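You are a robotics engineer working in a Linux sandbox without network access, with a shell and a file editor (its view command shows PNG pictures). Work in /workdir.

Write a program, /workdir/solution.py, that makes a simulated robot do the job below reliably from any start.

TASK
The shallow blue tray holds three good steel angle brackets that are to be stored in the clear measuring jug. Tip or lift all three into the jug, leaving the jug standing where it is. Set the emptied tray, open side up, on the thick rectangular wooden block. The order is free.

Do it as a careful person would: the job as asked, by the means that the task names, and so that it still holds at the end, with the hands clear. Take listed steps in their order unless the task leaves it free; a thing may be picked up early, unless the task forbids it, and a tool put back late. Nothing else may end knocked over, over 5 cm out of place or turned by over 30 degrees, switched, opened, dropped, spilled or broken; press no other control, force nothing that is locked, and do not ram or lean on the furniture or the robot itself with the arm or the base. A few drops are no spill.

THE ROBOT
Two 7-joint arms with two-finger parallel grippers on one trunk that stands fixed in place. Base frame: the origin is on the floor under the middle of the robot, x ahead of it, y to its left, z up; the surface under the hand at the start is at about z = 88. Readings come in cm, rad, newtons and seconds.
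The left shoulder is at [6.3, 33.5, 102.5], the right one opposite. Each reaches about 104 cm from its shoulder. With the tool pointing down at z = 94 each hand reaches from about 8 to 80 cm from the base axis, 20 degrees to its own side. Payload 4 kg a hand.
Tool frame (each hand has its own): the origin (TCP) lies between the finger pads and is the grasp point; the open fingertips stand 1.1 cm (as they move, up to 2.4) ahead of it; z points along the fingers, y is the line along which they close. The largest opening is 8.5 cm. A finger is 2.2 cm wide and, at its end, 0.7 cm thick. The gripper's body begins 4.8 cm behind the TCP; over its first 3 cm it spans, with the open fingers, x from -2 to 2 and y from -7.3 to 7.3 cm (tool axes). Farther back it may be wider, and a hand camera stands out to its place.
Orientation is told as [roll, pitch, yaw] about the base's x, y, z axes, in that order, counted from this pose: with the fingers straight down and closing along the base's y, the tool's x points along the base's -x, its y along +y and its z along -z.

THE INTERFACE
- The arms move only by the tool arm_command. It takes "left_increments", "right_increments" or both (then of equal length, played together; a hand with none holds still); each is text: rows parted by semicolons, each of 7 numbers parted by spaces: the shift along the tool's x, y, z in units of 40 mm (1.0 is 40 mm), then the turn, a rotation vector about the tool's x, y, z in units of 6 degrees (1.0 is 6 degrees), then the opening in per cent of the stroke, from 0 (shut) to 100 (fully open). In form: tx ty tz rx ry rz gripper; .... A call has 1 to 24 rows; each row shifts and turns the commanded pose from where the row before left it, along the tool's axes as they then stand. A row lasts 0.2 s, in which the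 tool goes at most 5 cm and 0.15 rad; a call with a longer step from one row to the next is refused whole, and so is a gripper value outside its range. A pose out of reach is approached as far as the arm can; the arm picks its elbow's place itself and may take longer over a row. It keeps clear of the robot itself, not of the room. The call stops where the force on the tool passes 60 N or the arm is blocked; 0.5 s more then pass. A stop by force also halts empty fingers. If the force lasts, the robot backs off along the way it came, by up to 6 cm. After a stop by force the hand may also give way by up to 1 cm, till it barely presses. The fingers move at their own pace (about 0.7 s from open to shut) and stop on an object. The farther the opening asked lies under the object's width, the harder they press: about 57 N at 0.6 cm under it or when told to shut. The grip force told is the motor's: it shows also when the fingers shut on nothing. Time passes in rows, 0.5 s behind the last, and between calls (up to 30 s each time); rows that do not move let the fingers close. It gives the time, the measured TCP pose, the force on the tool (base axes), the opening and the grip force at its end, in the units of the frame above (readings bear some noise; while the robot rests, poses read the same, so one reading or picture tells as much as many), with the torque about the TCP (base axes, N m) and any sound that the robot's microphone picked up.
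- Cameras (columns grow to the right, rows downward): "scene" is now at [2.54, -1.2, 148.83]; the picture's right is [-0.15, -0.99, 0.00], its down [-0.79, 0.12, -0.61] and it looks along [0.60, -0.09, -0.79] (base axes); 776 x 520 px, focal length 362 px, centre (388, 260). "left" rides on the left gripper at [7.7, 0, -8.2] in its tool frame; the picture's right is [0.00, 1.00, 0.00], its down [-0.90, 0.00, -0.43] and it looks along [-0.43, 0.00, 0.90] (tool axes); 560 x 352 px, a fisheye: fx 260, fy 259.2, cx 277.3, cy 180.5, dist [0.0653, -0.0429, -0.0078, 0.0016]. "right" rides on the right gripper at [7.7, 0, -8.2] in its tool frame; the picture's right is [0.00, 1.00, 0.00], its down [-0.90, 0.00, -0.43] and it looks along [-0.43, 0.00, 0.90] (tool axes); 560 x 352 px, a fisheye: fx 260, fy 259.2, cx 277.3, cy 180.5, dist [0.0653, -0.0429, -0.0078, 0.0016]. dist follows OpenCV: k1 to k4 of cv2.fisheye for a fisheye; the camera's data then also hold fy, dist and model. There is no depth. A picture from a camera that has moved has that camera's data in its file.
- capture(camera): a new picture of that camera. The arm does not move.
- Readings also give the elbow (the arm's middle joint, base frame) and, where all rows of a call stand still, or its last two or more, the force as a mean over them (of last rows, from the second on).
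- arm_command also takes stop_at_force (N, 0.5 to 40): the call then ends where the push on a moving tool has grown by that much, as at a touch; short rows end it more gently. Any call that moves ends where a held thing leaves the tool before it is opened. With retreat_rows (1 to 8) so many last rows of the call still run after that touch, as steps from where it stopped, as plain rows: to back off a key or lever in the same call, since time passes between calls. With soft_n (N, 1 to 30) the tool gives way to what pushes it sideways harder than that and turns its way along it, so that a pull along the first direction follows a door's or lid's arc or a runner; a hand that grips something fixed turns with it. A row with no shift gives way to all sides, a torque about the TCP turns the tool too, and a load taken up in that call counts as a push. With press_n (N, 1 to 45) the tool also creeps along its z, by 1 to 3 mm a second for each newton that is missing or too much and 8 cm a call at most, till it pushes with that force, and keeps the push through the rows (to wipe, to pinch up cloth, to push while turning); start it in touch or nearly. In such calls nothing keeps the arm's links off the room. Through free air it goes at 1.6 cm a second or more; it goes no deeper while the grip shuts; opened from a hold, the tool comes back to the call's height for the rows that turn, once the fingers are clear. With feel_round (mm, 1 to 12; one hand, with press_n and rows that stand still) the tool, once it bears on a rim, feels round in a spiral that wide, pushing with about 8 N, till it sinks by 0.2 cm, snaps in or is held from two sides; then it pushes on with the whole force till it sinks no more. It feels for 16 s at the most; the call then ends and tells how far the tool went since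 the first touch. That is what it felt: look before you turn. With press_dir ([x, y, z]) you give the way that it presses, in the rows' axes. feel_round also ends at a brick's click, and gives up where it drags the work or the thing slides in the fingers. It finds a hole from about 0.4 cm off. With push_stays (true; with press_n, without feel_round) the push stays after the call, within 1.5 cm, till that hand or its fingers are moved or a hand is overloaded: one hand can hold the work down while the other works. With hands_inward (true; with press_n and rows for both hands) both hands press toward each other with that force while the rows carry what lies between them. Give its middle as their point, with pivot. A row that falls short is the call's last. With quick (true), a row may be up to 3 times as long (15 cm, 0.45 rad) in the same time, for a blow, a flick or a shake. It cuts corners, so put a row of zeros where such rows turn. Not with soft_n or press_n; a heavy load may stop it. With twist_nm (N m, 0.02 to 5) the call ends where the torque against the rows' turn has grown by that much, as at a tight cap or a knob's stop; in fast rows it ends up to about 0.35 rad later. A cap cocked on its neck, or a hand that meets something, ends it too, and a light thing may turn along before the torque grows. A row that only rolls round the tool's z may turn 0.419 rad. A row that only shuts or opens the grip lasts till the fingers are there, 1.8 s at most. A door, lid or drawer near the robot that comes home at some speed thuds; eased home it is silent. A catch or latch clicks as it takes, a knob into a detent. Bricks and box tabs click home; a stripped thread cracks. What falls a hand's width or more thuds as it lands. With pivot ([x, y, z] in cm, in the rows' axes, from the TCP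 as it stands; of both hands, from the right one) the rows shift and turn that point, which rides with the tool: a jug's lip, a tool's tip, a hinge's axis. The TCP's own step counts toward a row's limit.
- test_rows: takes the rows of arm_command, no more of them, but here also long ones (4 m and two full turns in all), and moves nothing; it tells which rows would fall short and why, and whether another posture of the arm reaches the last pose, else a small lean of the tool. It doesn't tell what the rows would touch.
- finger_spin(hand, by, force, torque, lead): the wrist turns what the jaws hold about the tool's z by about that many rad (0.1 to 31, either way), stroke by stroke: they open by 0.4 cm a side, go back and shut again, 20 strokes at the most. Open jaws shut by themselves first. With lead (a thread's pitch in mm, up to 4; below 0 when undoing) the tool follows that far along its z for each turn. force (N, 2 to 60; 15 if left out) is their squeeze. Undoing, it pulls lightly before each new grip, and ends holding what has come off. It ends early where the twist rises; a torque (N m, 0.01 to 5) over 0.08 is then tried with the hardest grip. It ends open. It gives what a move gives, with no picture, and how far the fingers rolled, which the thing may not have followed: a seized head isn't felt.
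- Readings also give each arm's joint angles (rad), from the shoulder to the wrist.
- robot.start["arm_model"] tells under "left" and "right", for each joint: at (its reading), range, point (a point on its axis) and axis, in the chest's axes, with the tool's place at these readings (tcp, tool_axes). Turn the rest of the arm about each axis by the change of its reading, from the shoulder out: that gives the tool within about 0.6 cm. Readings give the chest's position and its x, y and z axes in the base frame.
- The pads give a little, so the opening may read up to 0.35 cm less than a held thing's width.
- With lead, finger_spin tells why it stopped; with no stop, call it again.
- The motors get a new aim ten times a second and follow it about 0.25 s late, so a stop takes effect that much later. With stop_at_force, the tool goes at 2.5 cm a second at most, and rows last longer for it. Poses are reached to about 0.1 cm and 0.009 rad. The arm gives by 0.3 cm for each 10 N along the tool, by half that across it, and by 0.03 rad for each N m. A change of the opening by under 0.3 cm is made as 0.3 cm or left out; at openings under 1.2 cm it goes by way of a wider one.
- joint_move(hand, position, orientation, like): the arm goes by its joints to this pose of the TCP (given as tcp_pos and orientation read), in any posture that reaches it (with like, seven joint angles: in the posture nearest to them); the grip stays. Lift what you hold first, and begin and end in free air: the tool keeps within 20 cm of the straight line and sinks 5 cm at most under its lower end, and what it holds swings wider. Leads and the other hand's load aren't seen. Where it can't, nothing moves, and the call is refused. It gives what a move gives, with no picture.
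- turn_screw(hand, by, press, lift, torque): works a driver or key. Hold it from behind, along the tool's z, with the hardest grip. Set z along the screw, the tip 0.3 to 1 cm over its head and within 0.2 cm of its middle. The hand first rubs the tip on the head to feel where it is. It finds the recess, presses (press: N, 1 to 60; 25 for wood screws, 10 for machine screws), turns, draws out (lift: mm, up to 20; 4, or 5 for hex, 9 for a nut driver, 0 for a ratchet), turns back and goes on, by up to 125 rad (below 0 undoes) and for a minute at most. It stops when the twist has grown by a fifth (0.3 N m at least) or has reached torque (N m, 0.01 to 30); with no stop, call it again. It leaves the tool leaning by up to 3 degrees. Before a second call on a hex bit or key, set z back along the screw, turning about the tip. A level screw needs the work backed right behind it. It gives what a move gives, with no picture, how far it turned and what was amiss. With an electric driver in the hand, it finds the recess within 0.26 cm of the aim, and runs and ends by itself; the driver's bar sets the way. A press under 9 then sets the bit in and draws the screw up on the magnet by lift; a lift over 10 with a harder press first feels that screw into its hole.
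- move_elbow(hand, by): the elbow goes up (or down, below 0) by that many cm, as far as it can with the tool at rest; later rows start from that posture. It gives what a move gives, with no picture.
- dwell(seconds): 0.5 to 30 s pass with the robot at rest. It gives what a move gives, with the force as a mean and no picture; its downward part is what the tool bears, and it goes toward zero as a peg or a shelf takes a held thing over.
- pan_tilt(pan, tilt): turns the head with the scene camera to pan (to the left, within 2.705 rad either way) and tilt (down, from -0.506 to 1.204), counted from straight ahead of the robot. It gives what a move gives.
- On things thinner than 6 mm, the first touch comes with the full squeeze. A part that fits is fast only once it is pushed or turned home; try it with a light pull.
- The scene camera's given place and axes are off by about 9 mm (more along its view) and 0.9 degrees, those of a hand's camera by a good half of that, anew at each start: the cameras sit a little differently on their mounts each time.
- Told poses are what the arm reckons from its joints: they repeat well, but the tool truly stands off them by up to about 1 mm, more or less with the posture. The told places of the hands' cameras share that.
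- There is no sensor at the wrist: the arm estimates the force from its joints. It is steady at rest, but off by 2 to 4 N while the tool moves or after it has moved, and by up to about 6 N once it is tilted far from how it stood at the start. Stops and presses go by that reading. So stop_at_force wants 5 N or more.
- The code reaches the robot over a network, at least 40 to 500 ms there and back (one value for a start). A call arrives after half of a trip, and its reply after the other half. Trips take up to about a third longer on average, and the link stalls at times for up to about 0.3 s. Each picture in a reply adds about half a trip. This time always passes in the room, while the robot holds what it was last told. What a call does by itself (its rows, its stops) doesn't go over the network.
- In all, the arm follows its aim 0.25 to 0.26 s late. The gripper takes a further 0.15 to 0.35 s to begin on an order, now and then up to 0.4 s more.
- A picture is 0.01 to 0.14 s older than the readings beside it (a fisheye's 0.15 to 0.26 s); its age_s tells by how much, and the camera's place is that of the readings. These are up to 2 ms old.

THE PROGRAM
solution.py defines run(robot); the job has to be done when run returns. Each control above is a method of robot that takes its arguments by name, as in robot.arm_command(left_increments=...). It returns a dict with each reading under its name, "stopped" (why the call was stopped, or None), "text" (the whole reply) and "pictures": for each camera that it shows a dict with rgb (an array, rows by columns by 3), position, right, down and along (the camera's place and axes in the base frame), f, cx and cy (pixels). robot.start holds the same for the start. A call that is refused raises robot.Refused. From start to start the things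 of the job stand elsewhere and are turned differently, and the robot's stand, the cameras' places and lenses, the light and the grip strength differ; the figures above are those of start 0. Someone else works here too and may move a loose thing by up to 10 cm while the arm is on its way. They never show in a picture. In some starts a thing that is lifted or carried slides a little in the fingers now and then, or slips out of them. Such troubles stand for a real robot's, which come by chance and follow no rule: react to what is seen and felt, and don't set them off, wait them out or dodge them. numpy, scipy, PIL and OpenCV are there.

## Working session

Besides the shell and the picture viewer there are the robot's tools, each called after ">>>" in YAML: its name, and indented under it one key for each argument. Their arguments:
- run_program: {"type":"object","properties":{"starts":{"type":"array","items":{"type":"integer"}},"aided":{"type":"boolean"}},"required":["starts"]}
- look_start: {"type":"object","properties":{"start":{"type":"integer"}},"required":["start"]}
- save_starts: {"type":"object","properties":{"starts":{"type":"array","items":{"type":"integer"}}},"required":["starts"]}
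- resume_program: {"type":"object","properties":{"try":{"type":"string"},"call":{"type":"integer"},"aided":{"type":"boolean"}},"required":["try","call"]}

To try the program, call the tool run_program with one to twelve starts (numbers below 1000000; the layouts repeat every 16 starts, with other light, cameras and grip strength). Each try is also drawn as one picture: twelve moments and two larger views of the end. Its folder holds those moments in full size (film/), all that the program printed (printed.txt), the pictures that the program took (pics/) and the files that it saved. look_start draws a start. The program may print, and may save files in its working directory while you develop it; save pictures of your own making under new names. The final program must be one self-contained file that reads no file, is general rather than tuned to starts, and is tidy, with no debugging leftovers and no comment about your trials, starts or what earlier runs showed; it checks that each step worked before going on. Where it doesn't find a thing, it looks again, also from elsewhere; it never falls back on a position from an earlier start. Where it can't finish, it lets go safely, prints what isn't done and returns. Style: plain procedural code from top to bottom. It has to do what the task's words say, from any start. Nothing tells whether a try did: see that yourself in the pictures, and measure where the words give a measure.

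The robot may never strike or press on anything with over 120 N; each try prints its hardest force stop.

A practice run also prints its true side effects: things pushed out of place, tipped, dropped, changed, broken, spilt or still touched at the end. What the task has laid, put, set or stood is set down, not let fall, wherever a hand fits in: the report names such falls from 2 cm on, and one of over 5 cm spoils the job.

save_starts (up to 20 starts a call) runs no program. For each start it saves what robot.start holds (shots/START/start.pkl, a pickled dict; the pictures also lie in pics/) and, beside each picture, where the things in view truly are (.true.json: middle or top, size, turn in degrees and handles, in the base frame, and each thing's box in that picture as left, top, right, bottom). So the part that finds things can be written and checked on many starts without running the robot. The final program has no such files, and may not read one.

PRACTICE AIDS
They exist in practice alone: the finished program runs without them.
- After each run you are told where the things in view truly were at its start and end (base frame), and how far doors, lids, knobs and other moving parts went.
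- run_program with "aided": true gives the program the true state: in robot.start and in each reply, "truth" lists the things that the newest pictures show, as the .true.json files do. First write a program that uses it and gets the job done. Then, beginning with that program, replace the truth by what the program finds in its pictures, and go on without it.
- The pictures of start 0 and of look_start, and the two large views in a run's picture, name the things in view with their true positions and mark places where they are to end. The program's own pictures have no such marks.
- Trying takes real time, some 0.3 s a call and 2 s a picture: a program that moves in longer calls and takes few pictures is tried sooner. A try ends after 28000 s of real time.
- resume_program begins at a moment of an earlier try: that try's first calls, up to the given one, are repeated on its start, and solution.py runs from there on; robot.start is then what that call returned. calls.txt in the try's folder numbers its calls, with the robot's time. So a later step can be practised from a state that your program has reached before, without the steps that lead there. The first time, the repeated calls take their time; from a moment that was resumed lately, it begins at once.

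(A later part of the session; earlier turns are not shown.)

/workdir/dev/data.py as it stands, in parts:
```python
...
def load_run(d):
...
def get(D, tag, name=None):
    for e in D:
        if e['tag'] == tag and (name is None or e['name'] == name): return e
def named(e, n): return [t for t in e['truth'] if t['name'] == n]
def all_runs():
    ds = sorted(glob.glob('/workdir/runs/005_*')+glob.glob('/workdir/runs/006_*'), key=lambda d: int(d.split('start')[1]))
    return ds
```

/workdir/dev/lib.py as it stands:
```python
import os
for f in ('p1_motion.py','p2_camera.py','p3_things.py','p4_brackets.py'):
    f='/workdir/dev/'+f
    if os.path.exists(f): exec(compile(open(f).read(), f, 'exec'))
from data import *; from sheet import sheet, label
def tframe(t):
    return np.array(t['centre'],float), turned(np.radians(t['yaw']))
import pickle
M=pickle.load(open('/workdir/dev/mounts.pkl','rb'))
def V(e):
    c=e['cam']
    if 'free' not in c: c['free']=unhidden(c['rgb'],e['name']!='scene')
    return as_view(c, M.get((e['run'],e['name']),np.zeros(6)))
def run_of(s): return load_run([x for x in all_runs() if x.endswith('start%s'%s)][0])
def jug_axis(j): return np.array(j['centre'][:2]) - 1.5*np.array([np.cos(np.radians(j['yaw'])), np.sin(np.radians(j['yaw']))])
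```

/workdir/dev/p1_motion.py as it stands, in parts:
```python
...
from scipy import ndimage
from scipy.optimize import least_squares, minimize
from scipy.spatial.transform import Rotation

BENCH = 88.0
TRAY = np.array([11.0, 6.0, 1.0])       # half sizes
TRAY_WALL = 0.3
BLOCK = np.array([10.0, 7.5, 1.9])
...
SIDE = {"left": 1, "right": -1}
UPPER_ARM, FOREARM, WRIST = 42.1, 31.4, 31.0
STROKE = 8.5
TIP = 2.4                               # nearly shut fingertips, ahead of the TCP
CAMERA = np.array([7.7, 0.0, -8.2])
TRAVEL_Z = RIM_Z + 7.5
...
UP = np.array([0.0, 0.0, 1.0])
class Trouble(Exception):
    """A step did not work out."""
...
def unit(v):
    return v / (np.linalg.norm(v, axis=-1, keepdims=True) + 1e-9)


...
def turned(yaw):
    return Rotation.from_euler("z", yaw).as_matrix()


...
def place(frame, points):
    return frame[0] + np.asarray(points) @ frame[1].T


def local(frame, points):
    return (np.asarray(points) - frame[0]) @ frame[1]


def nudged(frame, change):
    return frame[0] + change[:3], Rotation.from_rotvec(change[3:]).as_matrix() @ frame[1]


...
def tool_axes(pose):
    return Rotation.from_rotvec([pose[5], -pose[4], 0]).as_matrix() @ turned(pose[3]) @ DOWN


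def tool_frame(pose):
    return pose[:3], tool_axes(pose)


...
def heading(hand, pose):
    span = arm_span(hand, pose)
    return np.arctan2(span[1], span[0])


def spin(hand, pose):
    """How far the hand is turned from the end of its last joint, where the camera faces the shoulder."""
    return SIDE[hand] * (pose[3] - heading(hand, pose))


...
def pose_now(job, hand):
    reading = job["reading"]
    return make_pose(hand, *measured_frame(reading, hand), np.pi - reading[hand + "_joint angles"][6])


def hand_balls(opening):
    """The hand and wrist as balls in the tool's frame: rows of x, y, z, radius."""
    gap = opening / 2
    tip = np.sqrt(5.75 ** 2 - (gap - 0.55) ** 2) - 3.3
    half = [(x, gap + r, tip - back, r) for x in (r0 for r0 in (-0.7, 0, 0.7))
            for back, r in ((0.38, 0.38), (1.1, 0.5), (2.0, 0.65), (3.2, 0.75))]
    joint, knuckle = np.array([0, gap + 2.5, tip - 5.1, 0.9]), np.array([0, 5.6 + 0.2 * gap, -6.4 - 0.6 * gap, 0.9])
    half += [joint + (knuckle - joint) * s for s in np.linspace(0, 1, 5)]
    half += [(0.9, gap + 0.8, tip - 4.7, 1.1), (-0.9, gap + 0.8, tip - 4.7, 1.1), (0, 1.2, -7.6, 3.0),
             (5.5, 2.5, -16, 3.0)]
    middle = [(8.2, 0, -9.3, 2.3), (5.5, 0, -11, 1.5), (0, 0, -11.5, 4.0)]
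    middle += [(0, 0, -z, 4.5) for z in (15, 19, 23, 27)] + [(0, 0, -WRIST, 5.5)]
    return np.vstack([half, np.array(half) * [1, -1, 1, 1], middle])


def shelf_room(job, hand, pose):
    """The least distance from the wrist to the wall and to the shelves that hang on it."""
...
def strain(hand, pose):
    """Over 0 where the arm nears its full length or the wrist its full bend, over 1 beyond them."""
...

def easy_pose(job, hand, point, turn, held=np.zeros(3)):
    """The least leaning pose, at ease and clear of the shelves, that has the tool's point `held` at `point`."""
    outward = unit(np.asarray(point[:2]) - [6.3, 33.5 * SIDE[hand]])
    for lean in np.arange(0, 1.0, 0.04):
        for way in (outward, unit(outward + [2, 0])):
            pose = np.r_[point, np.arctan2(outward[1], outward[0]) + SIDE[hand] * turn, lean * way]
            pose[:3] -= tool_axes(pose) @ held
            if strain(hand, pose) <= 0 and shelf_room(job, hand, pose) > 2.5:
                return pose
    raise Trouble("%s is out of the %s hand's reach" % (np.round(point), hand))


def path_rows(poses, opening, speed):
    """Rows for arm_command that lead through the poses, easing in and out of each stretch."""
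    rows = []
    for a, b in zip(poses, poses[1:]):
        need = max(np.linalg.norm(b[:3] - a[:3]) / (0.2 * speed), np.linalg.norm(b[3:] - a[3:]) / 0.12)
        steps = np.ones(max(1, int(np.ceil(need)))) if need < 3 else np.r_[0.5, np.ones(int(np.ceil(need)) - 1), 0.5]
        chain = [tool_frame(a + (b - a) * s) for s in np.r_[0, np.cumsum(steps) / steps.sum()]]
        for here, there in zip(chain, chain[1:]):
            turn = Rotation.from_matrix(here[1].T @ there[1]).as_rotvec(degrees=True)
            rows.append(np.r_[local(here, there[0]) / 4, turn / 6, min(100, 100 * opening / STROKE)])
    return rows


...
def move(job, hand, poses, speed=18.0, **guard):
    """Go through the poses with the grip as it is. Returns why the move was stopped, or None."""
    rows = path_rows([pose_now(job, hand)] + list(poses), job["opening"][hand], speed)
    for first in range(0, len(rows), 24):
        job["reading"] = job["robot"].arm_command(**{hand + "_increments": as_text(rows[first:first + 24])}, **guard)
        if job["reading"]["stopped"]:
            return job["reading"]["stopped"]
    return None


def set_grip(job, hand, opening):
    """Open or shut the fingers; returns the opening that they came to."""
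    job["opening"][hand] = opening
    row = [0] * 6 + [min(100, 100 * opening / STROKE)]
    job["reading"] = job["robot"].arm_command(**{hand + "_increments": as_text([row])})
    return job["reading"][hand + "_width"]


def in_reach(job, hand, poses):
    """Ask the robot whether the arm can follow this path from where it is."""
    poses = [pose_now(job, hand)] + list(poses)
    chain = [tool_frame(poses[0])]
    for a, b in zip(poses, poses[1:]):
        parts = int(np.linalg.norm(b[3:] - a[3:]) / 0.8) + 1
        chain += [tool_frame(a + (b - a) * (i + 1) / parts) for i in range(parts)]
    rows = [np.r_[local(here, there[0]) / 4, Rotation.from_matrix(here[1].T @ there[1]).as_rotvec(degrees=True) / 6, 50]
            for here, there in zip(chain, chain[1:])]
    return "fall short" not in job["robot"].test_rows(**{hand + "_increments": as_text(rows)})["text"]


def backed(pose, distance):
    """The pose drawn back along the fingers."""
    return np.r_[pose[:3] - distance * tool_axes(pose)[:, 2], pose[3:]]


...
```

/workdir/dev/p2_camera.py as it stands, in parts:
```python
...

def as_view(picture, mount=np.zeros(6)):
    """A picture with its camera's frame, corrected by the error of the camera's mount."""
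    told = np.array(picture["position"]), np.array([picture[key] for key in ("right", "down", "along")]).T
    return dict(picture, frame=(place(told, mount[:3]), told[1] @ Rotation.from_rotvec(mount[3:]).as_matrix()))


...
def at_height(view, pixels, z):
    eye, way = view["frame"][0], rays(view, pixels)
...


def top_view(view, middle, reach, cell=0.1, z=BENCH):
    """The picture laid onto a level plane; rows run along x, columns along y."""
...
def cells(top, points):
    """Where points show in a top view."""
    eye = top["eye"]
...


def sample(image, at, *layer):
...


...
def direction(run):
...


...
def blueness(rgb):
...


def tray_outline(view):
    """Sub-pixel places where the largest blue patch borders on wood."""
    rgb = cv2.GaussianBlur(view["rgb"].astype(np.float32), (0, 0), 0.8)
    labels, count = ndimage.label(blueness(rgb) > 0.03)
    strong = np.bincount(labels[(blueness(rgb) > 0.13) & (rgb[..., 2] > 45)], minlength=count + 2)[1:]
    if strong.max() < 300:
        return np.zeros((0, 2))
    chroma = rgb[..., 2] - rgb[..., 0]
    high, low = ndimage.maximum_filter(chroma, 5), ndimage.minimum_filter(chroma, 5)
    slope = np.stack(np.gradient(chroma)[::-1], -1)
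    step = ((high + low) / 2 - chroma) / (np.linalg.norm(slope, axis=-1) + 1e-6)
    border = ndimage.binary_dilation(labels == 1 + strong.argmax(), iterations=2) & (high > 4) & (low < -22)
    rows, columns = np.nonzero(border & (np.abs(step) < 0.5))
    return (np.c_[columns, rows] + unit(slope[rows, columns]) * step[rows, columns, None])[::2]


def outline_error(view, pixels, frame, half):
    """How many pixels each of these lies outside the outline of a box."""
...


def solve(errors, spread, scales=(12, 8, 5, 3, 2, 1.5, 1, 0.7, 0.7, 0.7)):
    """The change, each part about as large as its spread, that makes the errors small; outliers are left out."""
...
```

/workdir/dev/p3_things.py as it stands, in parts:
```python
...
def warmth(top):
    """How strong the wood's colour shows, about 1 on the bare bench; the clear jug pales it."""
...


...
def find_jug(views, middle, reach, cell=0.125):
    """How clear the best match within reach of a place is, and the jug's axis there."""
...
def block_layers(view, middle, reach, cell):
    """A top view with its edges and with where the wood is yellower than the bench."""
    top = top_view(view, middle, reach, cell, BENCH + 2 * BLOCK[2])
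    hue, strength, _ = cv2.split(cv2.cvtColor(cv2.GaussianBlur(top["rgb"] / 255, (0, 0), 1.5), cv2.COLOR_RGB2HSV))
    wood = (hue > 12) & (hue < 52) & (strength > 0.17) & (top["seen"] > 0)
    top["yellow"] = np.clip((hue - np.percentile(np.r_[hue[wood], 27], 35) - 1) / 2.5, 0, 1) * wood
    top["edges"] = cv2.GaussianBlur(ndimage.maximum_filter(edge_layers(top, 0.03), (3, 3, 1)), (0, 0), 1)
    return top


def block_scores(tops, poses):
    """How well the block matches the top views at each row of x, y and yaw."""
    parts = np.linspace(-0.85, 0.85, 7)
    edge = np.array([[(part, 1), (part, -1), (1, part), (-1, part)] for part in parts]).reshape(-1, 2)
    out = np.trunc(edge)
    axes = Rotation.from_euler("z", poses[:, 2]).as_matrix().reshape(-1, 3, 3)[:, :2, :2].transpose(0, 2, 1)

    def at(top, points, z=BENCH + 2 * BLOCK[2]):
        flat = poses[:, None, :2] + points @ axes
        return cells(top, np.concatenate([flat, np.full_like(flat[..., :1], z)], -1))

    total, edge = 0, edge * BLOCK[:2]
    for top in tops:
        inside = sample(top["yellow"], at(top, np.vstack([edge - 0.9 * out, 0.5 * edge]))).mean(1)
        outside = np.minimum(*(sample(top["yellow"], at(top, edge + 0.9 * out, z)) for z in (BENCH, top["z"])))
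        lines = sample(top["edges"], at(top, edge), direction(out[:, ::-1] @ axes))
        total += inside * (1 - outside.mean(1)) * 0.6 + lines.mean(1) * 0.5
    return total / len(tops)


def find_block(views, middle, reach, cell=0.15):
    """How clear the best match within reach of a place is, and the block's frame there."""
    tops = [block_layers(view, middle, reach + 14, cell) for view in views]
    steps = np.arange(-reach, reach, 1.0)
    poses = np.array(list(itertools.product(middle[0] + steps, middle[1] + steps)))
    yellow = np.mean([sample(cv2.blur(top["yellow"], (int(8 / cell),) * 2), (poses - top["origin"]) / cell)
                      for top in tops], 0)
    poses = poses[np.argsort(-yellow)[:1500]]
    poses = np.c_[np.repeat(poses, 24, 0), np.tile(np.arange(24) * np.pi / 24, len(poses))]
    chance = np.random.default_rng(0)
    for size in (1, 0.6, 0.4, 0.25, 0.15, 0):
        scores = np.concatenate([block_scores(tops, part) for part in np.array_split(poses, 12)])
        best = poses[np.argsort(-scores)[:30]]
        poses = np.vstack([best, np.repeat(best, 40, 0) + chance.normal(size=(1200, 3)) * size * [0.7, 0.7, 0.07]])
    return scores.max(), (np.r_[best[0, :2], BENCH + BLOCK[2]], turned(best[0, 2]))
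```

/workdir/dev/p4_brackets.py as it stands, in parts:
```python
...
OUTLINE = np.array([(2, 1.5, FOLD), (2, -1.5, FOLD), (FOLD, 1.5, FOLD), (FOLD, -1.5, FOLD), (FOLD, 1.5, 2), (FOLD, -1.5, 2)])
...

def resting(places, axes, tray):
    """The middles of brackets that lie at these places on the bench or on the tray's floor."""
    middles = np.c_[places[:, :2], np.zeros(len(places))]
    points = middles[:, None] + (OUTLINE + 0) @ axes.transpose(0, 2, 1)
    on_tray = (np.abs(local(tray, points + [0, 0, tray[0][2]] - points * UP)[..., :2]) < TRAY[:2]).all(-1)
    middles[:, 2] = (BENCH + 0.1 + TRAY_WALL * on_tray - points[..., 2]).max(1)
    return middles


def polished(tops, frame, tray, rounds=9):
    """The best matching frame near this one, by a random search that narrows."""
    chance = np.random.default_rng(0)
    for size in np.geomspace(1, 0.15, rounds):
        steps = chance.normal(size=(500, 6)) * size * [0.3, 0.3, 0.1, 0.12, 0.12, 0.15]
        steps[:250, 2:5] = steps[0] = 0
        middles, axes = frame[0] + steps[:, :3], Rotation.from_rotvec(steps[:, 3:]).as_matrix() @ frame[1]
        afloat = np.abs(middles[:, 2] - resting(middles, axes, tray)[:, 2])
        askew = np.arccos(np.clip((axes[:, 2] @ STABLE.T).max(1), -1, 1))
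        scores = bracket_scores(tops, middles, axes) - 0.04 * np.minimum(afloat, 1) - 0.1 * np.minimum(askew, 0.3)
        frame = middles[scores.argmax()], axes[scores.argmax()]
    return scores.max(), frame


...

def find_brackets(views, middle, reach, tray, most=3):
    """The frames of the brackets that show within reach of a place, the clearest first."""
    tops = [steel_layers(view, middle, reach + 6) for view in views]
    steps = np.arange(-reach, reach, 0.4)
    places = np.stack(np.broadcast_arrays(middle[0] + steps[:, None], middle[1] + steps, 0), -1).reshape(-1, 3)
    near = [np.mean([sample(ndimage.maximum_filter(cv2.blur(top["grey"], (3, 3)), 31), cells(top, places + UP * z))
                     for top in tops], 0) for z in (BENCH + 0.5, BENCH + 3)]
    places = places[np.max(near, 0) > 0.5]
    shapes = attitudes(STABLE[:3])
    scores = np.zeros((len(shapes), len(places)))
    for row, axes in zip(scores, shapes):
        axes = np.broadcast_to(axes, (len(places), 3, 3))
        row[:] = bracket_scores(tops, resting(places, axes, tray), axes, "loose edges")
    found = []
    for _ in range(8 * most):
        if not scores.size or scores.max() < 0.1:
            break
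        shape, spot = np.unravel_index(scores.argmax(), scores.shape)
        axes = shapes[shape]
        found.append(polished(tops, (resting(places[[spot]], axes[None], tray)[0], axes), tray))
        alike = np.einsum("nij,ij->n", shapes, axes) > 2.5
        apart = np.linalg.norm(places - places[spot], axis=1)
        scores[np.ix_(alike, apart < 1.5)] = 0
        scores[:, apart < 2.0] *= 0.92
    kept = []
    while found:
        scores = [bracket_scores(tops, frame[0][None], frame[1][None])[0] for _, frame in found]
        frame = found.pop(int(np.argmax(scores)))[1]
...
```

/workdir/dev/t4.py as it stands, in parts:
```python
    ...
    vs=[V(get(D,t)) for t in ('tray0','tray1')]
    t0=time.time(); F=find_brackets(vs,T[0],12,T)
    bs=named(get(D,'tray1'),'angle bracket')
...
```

View /workdir/view/z.png

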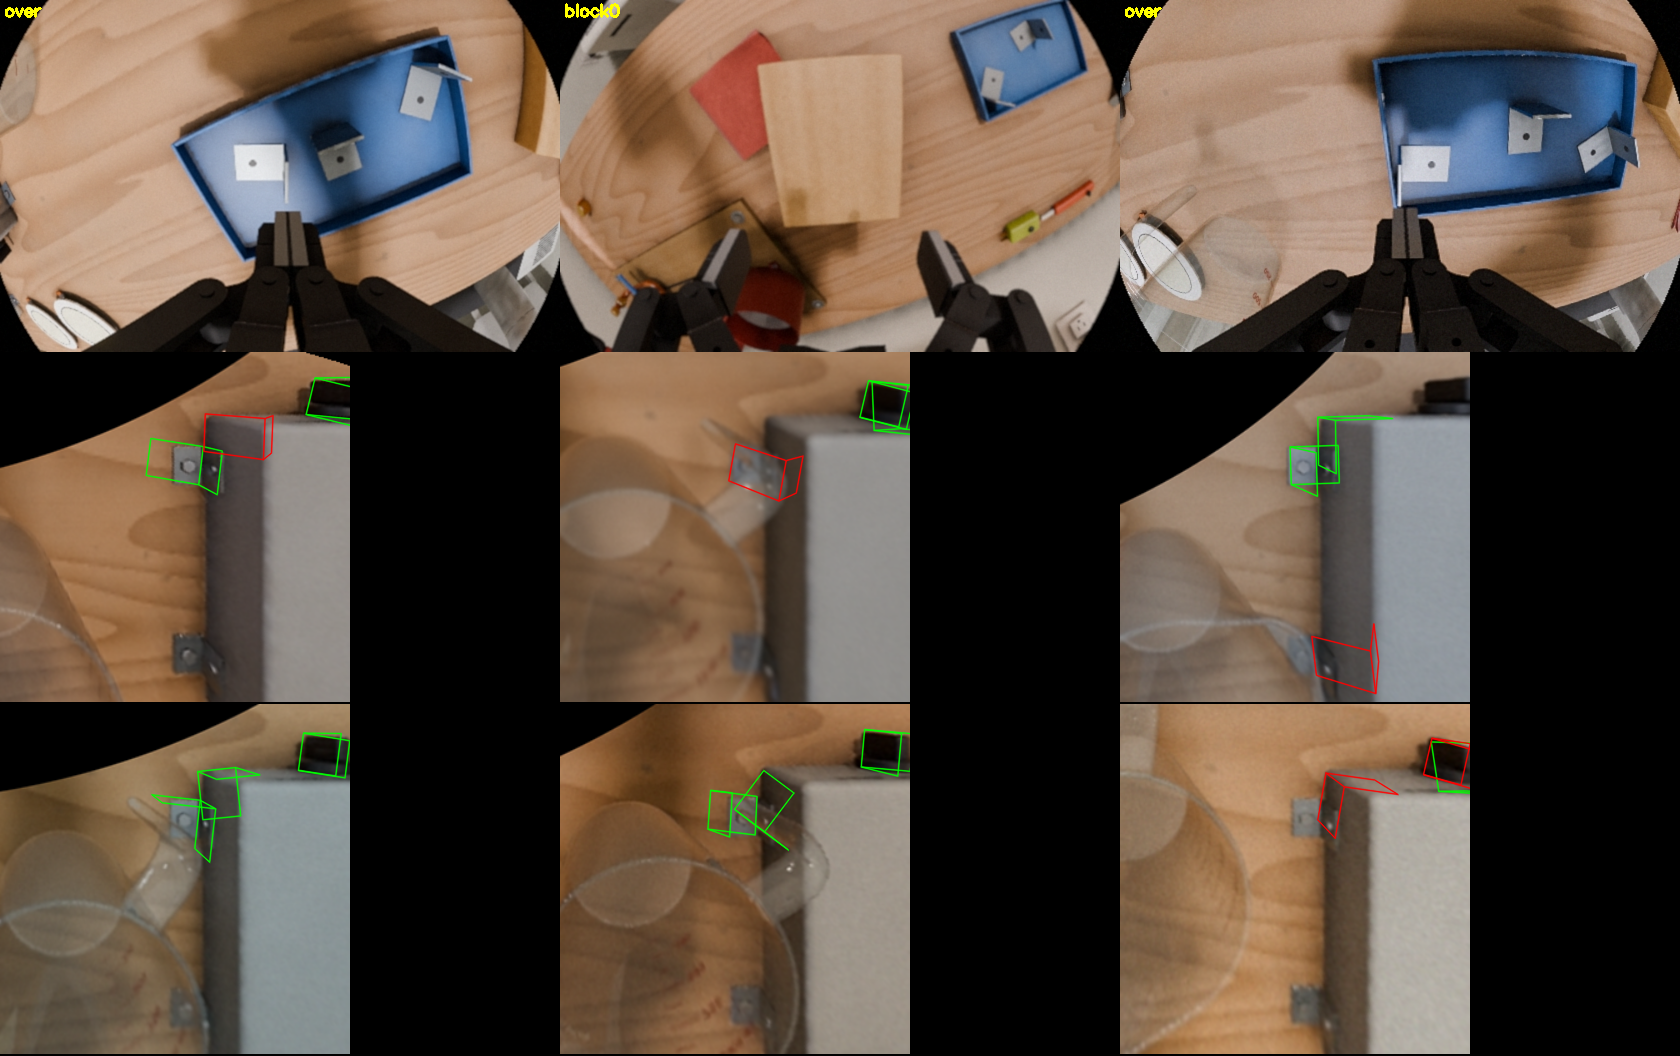

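```bash
cd /workdir/dev; python - <<'E'
s=open('p1_motion.py').read()
s=s.replace("from scipy.optimize import least_squares, minimize\n","")
s=s.replace('''def nudged(''','''def compose(frame, inner):
    return place(frame, inner[0]), frame[1] @ inner[1]


def relative(frame, other):
    return local(frame, other[0]), frame[1].T @ other[1]


def nudged(''')
s=s.replace("for x in (r0 for r0 in (-0.7, 0, 0.7))","for x in (-0.7, 0, 0.7)")
a=s.index('def easy_pose'); b=s.index('def path_rows')
s=s[:a]+'''def eased(job, hand, pose, held=np.zeros(3)):
    """The pose, leaned about the tool's point `held` till the arm is at ease and clear of the shelves."""
    point = place(tool_frame(pose), held)
    outward = unit(point[:2] - [6.3, 33.5 * SIDE[hand]])
    for lean in np.arange(0, 1.2, 0.04):
        for way in (outward, unit(outward + [2, 0])):
            leaned = np.r_[point, pose[3], pose[4:] + lean * way]
            leaned[:3] -= tool_axes(leaned) @ held
            if strain(hand, leaned) <= 0 and shelf_room(job, hand, leaned) > 2.5:
                return leaned
    raise Trouble("%s is out of the %s hand's reach" % (np.round(point), hand))


def easy_pose(job, hand, point, turn, held=np.zeros(3)):
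    """The most upright pose with that spin that has the tool's point `held` at `point`."""
    pose = np.r_[point, 0, 0, 0].astype(float)
    pose[3] = heading(hand, pose) + SIDE[hand] * turn
    pose[:3] -= tool_axes(pose) @ held
    pose = eased(job, hand, pose, held)
    pose[3] += SIDE[hand] * (np.clip(spin(hand, pose), *SPINS) - spin(hand, pose))
    return pose


def backed(pose, distance):
    """The pose drawn back along the fingers."""
    return np.r_[pose[:3] - distance * tool_axes(pose)[:, 2], pose[3:]]


def raised(job, hand, pose):
    return eased(job, hand, np.r_[pose[:2], max(TRAVEL_Z, pose[2]), pose[3:]])


'''+s[b:]
s=s[:s.index('def backed',s.index('def in_reach'))].rstrip()+'\n'
s=s.replace('''            return job["reading"]["stopped"]
    return None
''','''            return job["reading"]["stopped"]
    if np.linalg.norm(pose_now(job, hand)[:3] - poses[-1][:3]) > 1.0:
        return "the arm fell short"
    return None


def must_move(job, hand, poses, speed=18.0, **guard):
    stopped = move(job, hand, poses, speed, **guard)
    if stopped:
        raise Trouble("%s hand: %s" % (hand, stopped))
''')
s=s.replace("STROKE = 8.5\n","SPINS = (0.3, 5.9)                      # how far the last joint may be turned from its end\nSTROKE = 8.5\n")
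open('p1_motion.py','w').write(s)

s=open('p2_camera.py').read()
s=s.replace('''    border = ndimage.binary_dilation(labels == 1 + strong.argmax(), iterations=2) & (high > 4) & (low < -22)
''','''    patch = (labels == 1 + strong.argmax()) & (blueness(rgb) > 0.11)
    border = ndimage.maximum_filter(patch, 9) & (high > 4) & (low < -22) & view["free"]
''')
s+='''

def fit_tray(views, guess, tray_spread, mount_spread=np.zeros(6)):
    """How well the tray's outline fits in its worst view, the tray's frame and the change to the camera's mount."""
    outlines = [tray_outline(view) for view in views]
    if min(map(len, outlines)) < 40:
        return 0, guess, np.zeros(6)

    def errors(change):
        return np.concatenate([outline_error(as_view(view, view["mount"] + change[6:]), outline,
                                             nudged(guess, change[:6]), TRAY) for view, outline in zip(views, outlines)])

    change, left = solve(errors, np.r_[tray_spread, mount_spread])
    shares = [np.mean(np.abs(part) < 1.3) for part in np.split(left, np.cumsum([len(one) for one in outlines])[:-1])]
    return min(shares), nudged(guess, change[:6]), change[6:]


def find_tray(views, z, tray_spread, mount_spread=np.zeros(6)):
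    """As fit_tray, for a tray that lies anywhere in the views at about that height."""
    outline = tray_outline(views[-1])
    if len(outline) < 40:
        return 0, None, np.zeros(6)
    middle, _, angle = cv2.minAreaRect(at_height(views[-1], outline, z + 0.5)[:, :2].astype(np.float32))
    fits = [fit_tray(views, (np.r_[middle, z], turned(np.radians(angle + quarter))), tray_spread, mount_spread)
            for quarter in (0, 90)]
    return max(fits, key=lambda fit: fit[0])
'''
s=s.replace("    return dict(picture, frame=","    return dict(picture, mount=mount, frame=")
s=s.replace("def as_view(picture, mount=np.zeros(6)):","def as_view(picture, mount):")
open('p2_camera.py','w').write(s)

s=open('p3_things.py').read()
s=s.replace('''    top["yellow"] =''','''    top["seen"] *= ndimage.maximum_filter(blueness(top["rgb"]), 5) < 0.1
    top["yellow"] =''')
a=s.index('def block_scores'); b=s.index('def find_block')
s=s[:a]+'''def block_scores(tops, poses):
    """How well the block matches the top views at each row of x, y and yaw; what the tray hides is left out."""
    edge = np.array([[(part, 1), (part, -1), (1, part), (-1, part)]
                     for part in (-0.92, -0.8, -0.5, -0.17, 0.17, 0.5, 0.8, 0.92)]).reshape(-1, 2)
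    out, edge = np.trunc(edge), edge * BLOCK[:2]
    axes = Rotation.from_euler("z", poses[:, 2]).as_matrix().reshape(-1, 3, 3)[:, :2, :2].transpose(0, 2, 1)

    def at(top, points, z=BENCH + 2 * BLOCK[2]):
        flat = poses[:, None, :2] + points @ axes
        return cells(top, np.concatenate([flat, np.full_like(flat[..., :1], z)], -1))

    def mean_seen(top, where, values):
        seen = sample(top["seen"], where)
        return ((values * seen).sum(1) + 1.5) / (seen.sum(1) + 3)

    total = 0
    for top in tops:
        within, on, beyond = at(top, np.vstack([edge - 0.6 * out, 0.5 * edge])), at(top, edge), at(top, edge + 0.7 * out)
        outside = np.minimum(sample(top["yellow"], beyond), sample(top["yellow"], at(top, edge + 0.7 * out, BENCH)))
        total += 0.6 * mean_seen(top, within, sample(top["yellow"], within)) * (1 - mean_seen(top, beyond, outside))
        total += 0.5 * mean_seen(top, on, sample(top["edges"], on, direction(out[:, ::-1] @ axes)))
    return total / len(tops)


'''+s[b:]
s=s.replace('''cv2.blur(top["yellow"], (int(8 / cell),) * 2)''','''cv2.blur(top["yellow"] + 0.7 - 0.7 * top["seen"], (int(8 / cell),) * 2)''')
s+='''

def find_wall(view, tray):
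    """The x at which the bench's wood ends behind the tray."""
    top = top_view(view, tray[0] + [35, 0, 0], 30, 0.25)
    wood = np.mean(warmth(top) * top["seen"] > 0.45, axis=1) > 0.5
    return top["origin"][0] + 0.25 * np.max(np.nonzero(wood)[0], initial=0)
'''
open('p3_things.py','w').write(s)

s=open('p4_brackets.py').read()
s=s.replace('''def resting(places, axes, tray):
    """The middles of brackets that lie at these places on the bench or on the tray's floor."""
    middles = np.c_[places[:, :2], np.zeros(len(places))]
    points = middles[:, None] + (OUTLINE + 0) @ axes.transpose(0, 2, 1)
    on_tray = (np.abs(local(tray, points + [0, 0, tray[0][2]] - points * UP)[..., :2]) < TRAY[:2]).all(-1)
    middles[:, 2] = (BENCH + 0.1 + TRAY_WALL * on_tray - points[..., 2]).max(1)
    return middles
''','''def resting(places, axes, floor):
    """The middles of brackets that lie at these places on a floor of that height."""
    return np.c_[places[:, :2], floor + 0.1 - (axes[:, 2] @ OUTLINE.T).min(1)]
''')
s=s.replace("resting(middles, axes, tray)","resting(middles, axes, floor)").replace("def polished(tops, frame, tray, rounds=9)","def polished(tops, frame, floor)").replace("1, 0.15, rounds","1, 0.15, 9")
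s=s.replace("def find_brackets(views, middle, reach, tray, most=3)","def find_brackets(views, middle, reach, floor=BENCH + TRAY_WALL / 2)").replace("range(8 * most)","range(int(2 * reach))")
s=s.replace("axes, tray), axes,","axes, floor), axes,").replace("axes[None], tray)[0], axes), tray))","axes[None], floor)[0], axes), floor))").replace("(BENCH + 0.5, BENCH + 3)","(floor + 0.3, floor + 3)")
open('p4_brackets.py','w').write(s)
E
sed -i 's/T\[0\],12,T)/T[0],12)/' t4.py; sed -i 's/,5,T,2)/,5)/' t5.py
python t4.py > t4.txt & python t10.py; wait; cut -c1-110 t4.txt
cat > t12.py <<'E'
from lib import *
for d in all_runs():
    D=load_run(d); T=tframe(named(get(D,'scene0'),'hinge tray')[0]); v=V(get(D,'scene0'))
    q,fr,_=find_tray([v],89,[5,5,.01,.001,.001,.5],[.6,.6,.9,.012,.012,.012])
    q2,_,m=fit_tray([v],T,np.zeros(6),[.6,.6,.9,.012,.012,.012]); v2=as_view(v,m)
    j=named(get(D,'scene0'),'measuring jug')[0]; B=tframe(named(get(D,'scene0'),'butcher block sample')[0])
    print(d[-7:],'%.2f %.2f'%(q,q2),(fr[0]-T[0]).round(1),'wall %.1f %.1f'%(find_wall(v,T)-T[0][0],find_wall(v2,T)-T[0][0]),'jug %.1f'%np.linalg.norm(find_jug([v2],[55,8],42,.22)[1]-jug_axis(j)),'block %.1f'%np.linalg.norm(find_block([v2],[55,-12],42,.25)[1][0]-B[0]), 'hand wall %.1f'%(find_wall(V(get(D,'block0')),(B[0]*[0,1,1]+T[0]*[1,0,0],0))-T[0][0]))
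E
python t12.py
```

```text
_start0 0 0.96 e0.64 y-0 0.8s | 0.93 e0.22 y1 | 0.93 e0.14 y0 | 0.93 e0.21 y-1 | 0.89 e0.04 y-0 false 0.67 0.60
_start1 2 0.96 e1.06 y-1 0.8s | 0.95 e0.20 y1 | 0.93 e0.24 y0 | 0.94 e0.20 y0 | 0.83 e0.20 y1 false 0.65 0.79
_start3 0 0.94 e0.98 y0 0.9s | 0.95 e0.24 y0 | 0.92 e0.21 y0 | 0.93 e0.22 y0 | 0.89 e0.11 y-0 false 0.56 0.71
_start4 0 0.96 e2.83 y0 0.6s | 0.92 e0.09 y0 | 0.88 e0.22 y1 | 0.90 e0.16 y0 | 0.94 e0.13 y-0 false 0.65 0.59
_start5 0 0.95 e1.23 y0 0.8s | 0.91 e0.16 y1 | 0.86 e0.08 y-0 | 0.88 e0.11 y0 | 0.86 e0.06 y0 false 0.64 0.60
_start6 0 0.97 e1.29 y1 0.9s | 0.92 e0.33 y1 | 0.89 e0.29 y1 | 0.90 e0.30 y1 | 0.86 e0.35 y0 false 0.68 0.62
_start7 2 0.92 e2.30 y0 0.8s | 0.72 e0.35 y1 | 0.72 e0.43 y0 | 0.72 e0.38 y1 | 0.79 e0.37 y1 false 0.68 0.76
_start9 0 0.90 e1.06 y-1 0.7s | 0.92 e0.14 y-0 | 0.91 e0.18 y-1 | 0.91 e0.04 y-0 | 0.92 e0.28 y-1 false 0.69 0.73
start10 1 0.93 e1.30 y1 0.8s | 0.97 e0.12 y-0 | 0.97 e0.30 y1 | 0.97 e0.20 y0 | 0.91 e0.11 y1 false 0.68 0.69
start11 0 0.95 e1.18 y1 0.9s | 0.94 e0.12 y-1 | 0.96 e0.07 y-0 | 0.95 e0.13 y-1 | 0.90 e0.12 y-1 false 0.71 0.66
start12 2 0.97 e1.44 y0 0.8s | 0.96 e0.19 y0 | 0.98 e0.21 y-0 | 0.96 e0.18 y0 | 0.95 e0.06 y0 false 0.69 0.82
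start13 2 0.97 e1.68 y-1 0.8s | 0.95 e0.23 y-0 | 0.97 e0.28 y-1 | 0.96 e0.22 y-1 | 0.89 e0.44 y-0 false 0.70 0.79
start14 0 0.92 e2.81 y1 0.8s | 0.95 e0.04 y0 | 0.97 e0.05 y1 | 0.96 e0.06 y0 | 0.93 e0.19 y2 false 0.68 0.60
start15 0 0.95 e0.99 y-0 0.7s | 0.88 e0.19 y-0 | 0.81 e0.12 y-1 | 0.84 e0.20 y-0 | 0.89 e0.07 y-0 false 0.68 0.58
_start0 3.3s  | 0.82 e0.21 y-1 t2 | 0.79 e0.18 y1 t0 | 0.71 e0.23 y-0 t2 | 0.11 e3.46 y178 t135 | 0.10 e4.67 y
_start1 3.1s  | 0.91 e0.19 y0 t1 | 0.90 e0.26 y0 t3 | 0.81 e0.21 y1 t1 | 0.18 e5.78 y-131 t134 | 0.10 e3.58 y5
_start3 3.7s  | 0.87 e0.20 y-1 t3 | 0.87 e0.15 y-2 t4 | 0.79 e0.17 y-4 t1 | 0.19 e3.80 y138 t134 | 0.15 e0.72 
_start4 3.0s  | 0.84 e0.19 y1 t3 | 0.75 e0.18 y-2 t0 | 0.71 e0.20 y2 t3 | 0.14 e3.06 y1 t133 | 0.11 e0.57 y3 t
_start5 3.0s  | 0.91 e0.12 y1 t2 | 0.72 e0.23 y-2 t0 | 0.72 e0.24 y-0 t3 | 0.27 e3.10 y109 t129 | 0.12 e2.33 y
_start6 3.0s  | 0.88 e0.15 y0 t4 | 0.86 e0.14 y0 t2 | 0.78 e0.12 y0 t1 | 0.11 e4.74 y159 t127 | 0.06 e2.12 y17
_start7 3.8s  | 0.84 e0.13 y-2 t3 | 0.78 e0.25 y0 t0 | 0.69 e0.16 y1 t2 | 0.13 e3.56 y-180 t135 | 0.07 e2.31 y
_start9 3.0s  | 0.81 e0.23 y-0 t3 | 0.78 e0.27 y0 t5 | 0.69 e0.31 y-1 t2 | 0.12 e2.14 y-177 t119 | 0.12 e2.18 
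start10 3.1s  | 0.88 e0.14 y-1 t3 | 0.87 e0.11 y4 t2 | 0.68 e0.19 y-3 t3 | 0.15 e3.51 y-178 t135 | 0.08 e2.16 
start11 3.1s  | 0.90 e0.33 y-1 t0 | 0.79 e0.24 y0 t3 | 0.75 e0.21 y0 t0 | 0.07 e3.04 y-65 t135 | 0.04 e3.78 y-
start12 3.1s  | 0.83 e0.18 y0 t1 | 0.81 e0.10 y-2 t3 | 0.79 e0.17 y-4 t1 | 0.12 e4.83 y178 t127 | 0.06 e2.09 y
start13 3.3s  | 0.86 e0.16 y-2 t3 | 0.80 e0.11 y-2 t4 | 0.80 e0.15 y0 t2 | 0.14 e3.89 y-176 t88 | 0.14 e0.79 y
start14 2.9s  | 0.91 e0.17 y-3 t3 | 0.80 e0.26 y2 t0 | 0.71 e0.33 y2 t2 | 0.22 e3.39 y-71 t130 | 0.12 e2.04 y1
start15 2.9s  | 0.91 e0.31 y3 t2 | 0.90 e0.12 y1 t4 | 0.89 e0.09 y-2 t4 | 0.20 e0.57 y-91 t5 | 0.13 e3.58 y-17
_start0 1.00 1.00 [1.2 0.8 0. ] wall 34.8 35.0 jug 0.4 block 0.1 hand wall 34.8
_start1 1.00 1.00 [ 1.9  0.5 -0. ] wall 36.5 35.8 jug 0.6 block 0.3 hand wall 35.2
_start3 1.00 1.00 [1.  1.8 0. ] wall 35.8 35.8 jug 0.6 block 0.3 hand wall 35.5
_start4 1.00 1.00 [2.6 0.8 0. ] wall 38.0 35.2 jug 0.5 block 0.1 hand wall 34.8
_start5 1.00 1.00 [-0.6  1.9  0. ] wall 35.5 35.5 jug 0.2 block 0.1 hand wall 35.5
_start6 1.00 1.00 [-0.8 -0.2  0. ] wall 34.0 35.5 jug 0.3 block 0.1 hand wall 35.2
_start7 0.98 0.98 [0.7 0.8 0. ] wall 38.5 35.5 jug 0.6 block 0.4 hand wall 35.8
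_start9 0.94 0.94 [ 1.  -1.2  0. ] wall 35.8 35.5 jug 1.1 block 0.1 hand wall 35.2
start10 1.00 1.00 [0.9 1.3 0. ] wall 36.5 35.0 jug 0.5 block 0.3 hand wall 34.2
start11 1.00 1.00 [ 1.5  0.3 -0. ] wall 34.0 34.8 jug 0.3 block 0.1 hand wall 35.2
start12 1.00 1.00 [ 0.2 -0.8  0. ] wall 36.8 35.5 jug 0.3 block 0.2 hand wall 35.2
start13 1.00 1.00 [1.  0.1 0. ] wall 37.8 35.0 jug 0.4 block 0.2 hand wall 34.8
start14 1.00 1.00 [ 0.7 -0.5  0. ] wall 38.5 35.2 jug 0.9 block 0.2 hand wall 35.2
start15 1.00 1.00 [-0.1 -0.3  0. ] wall 34.0 35.5 jug 0.6 block 0.0 hand wall 35.0
```

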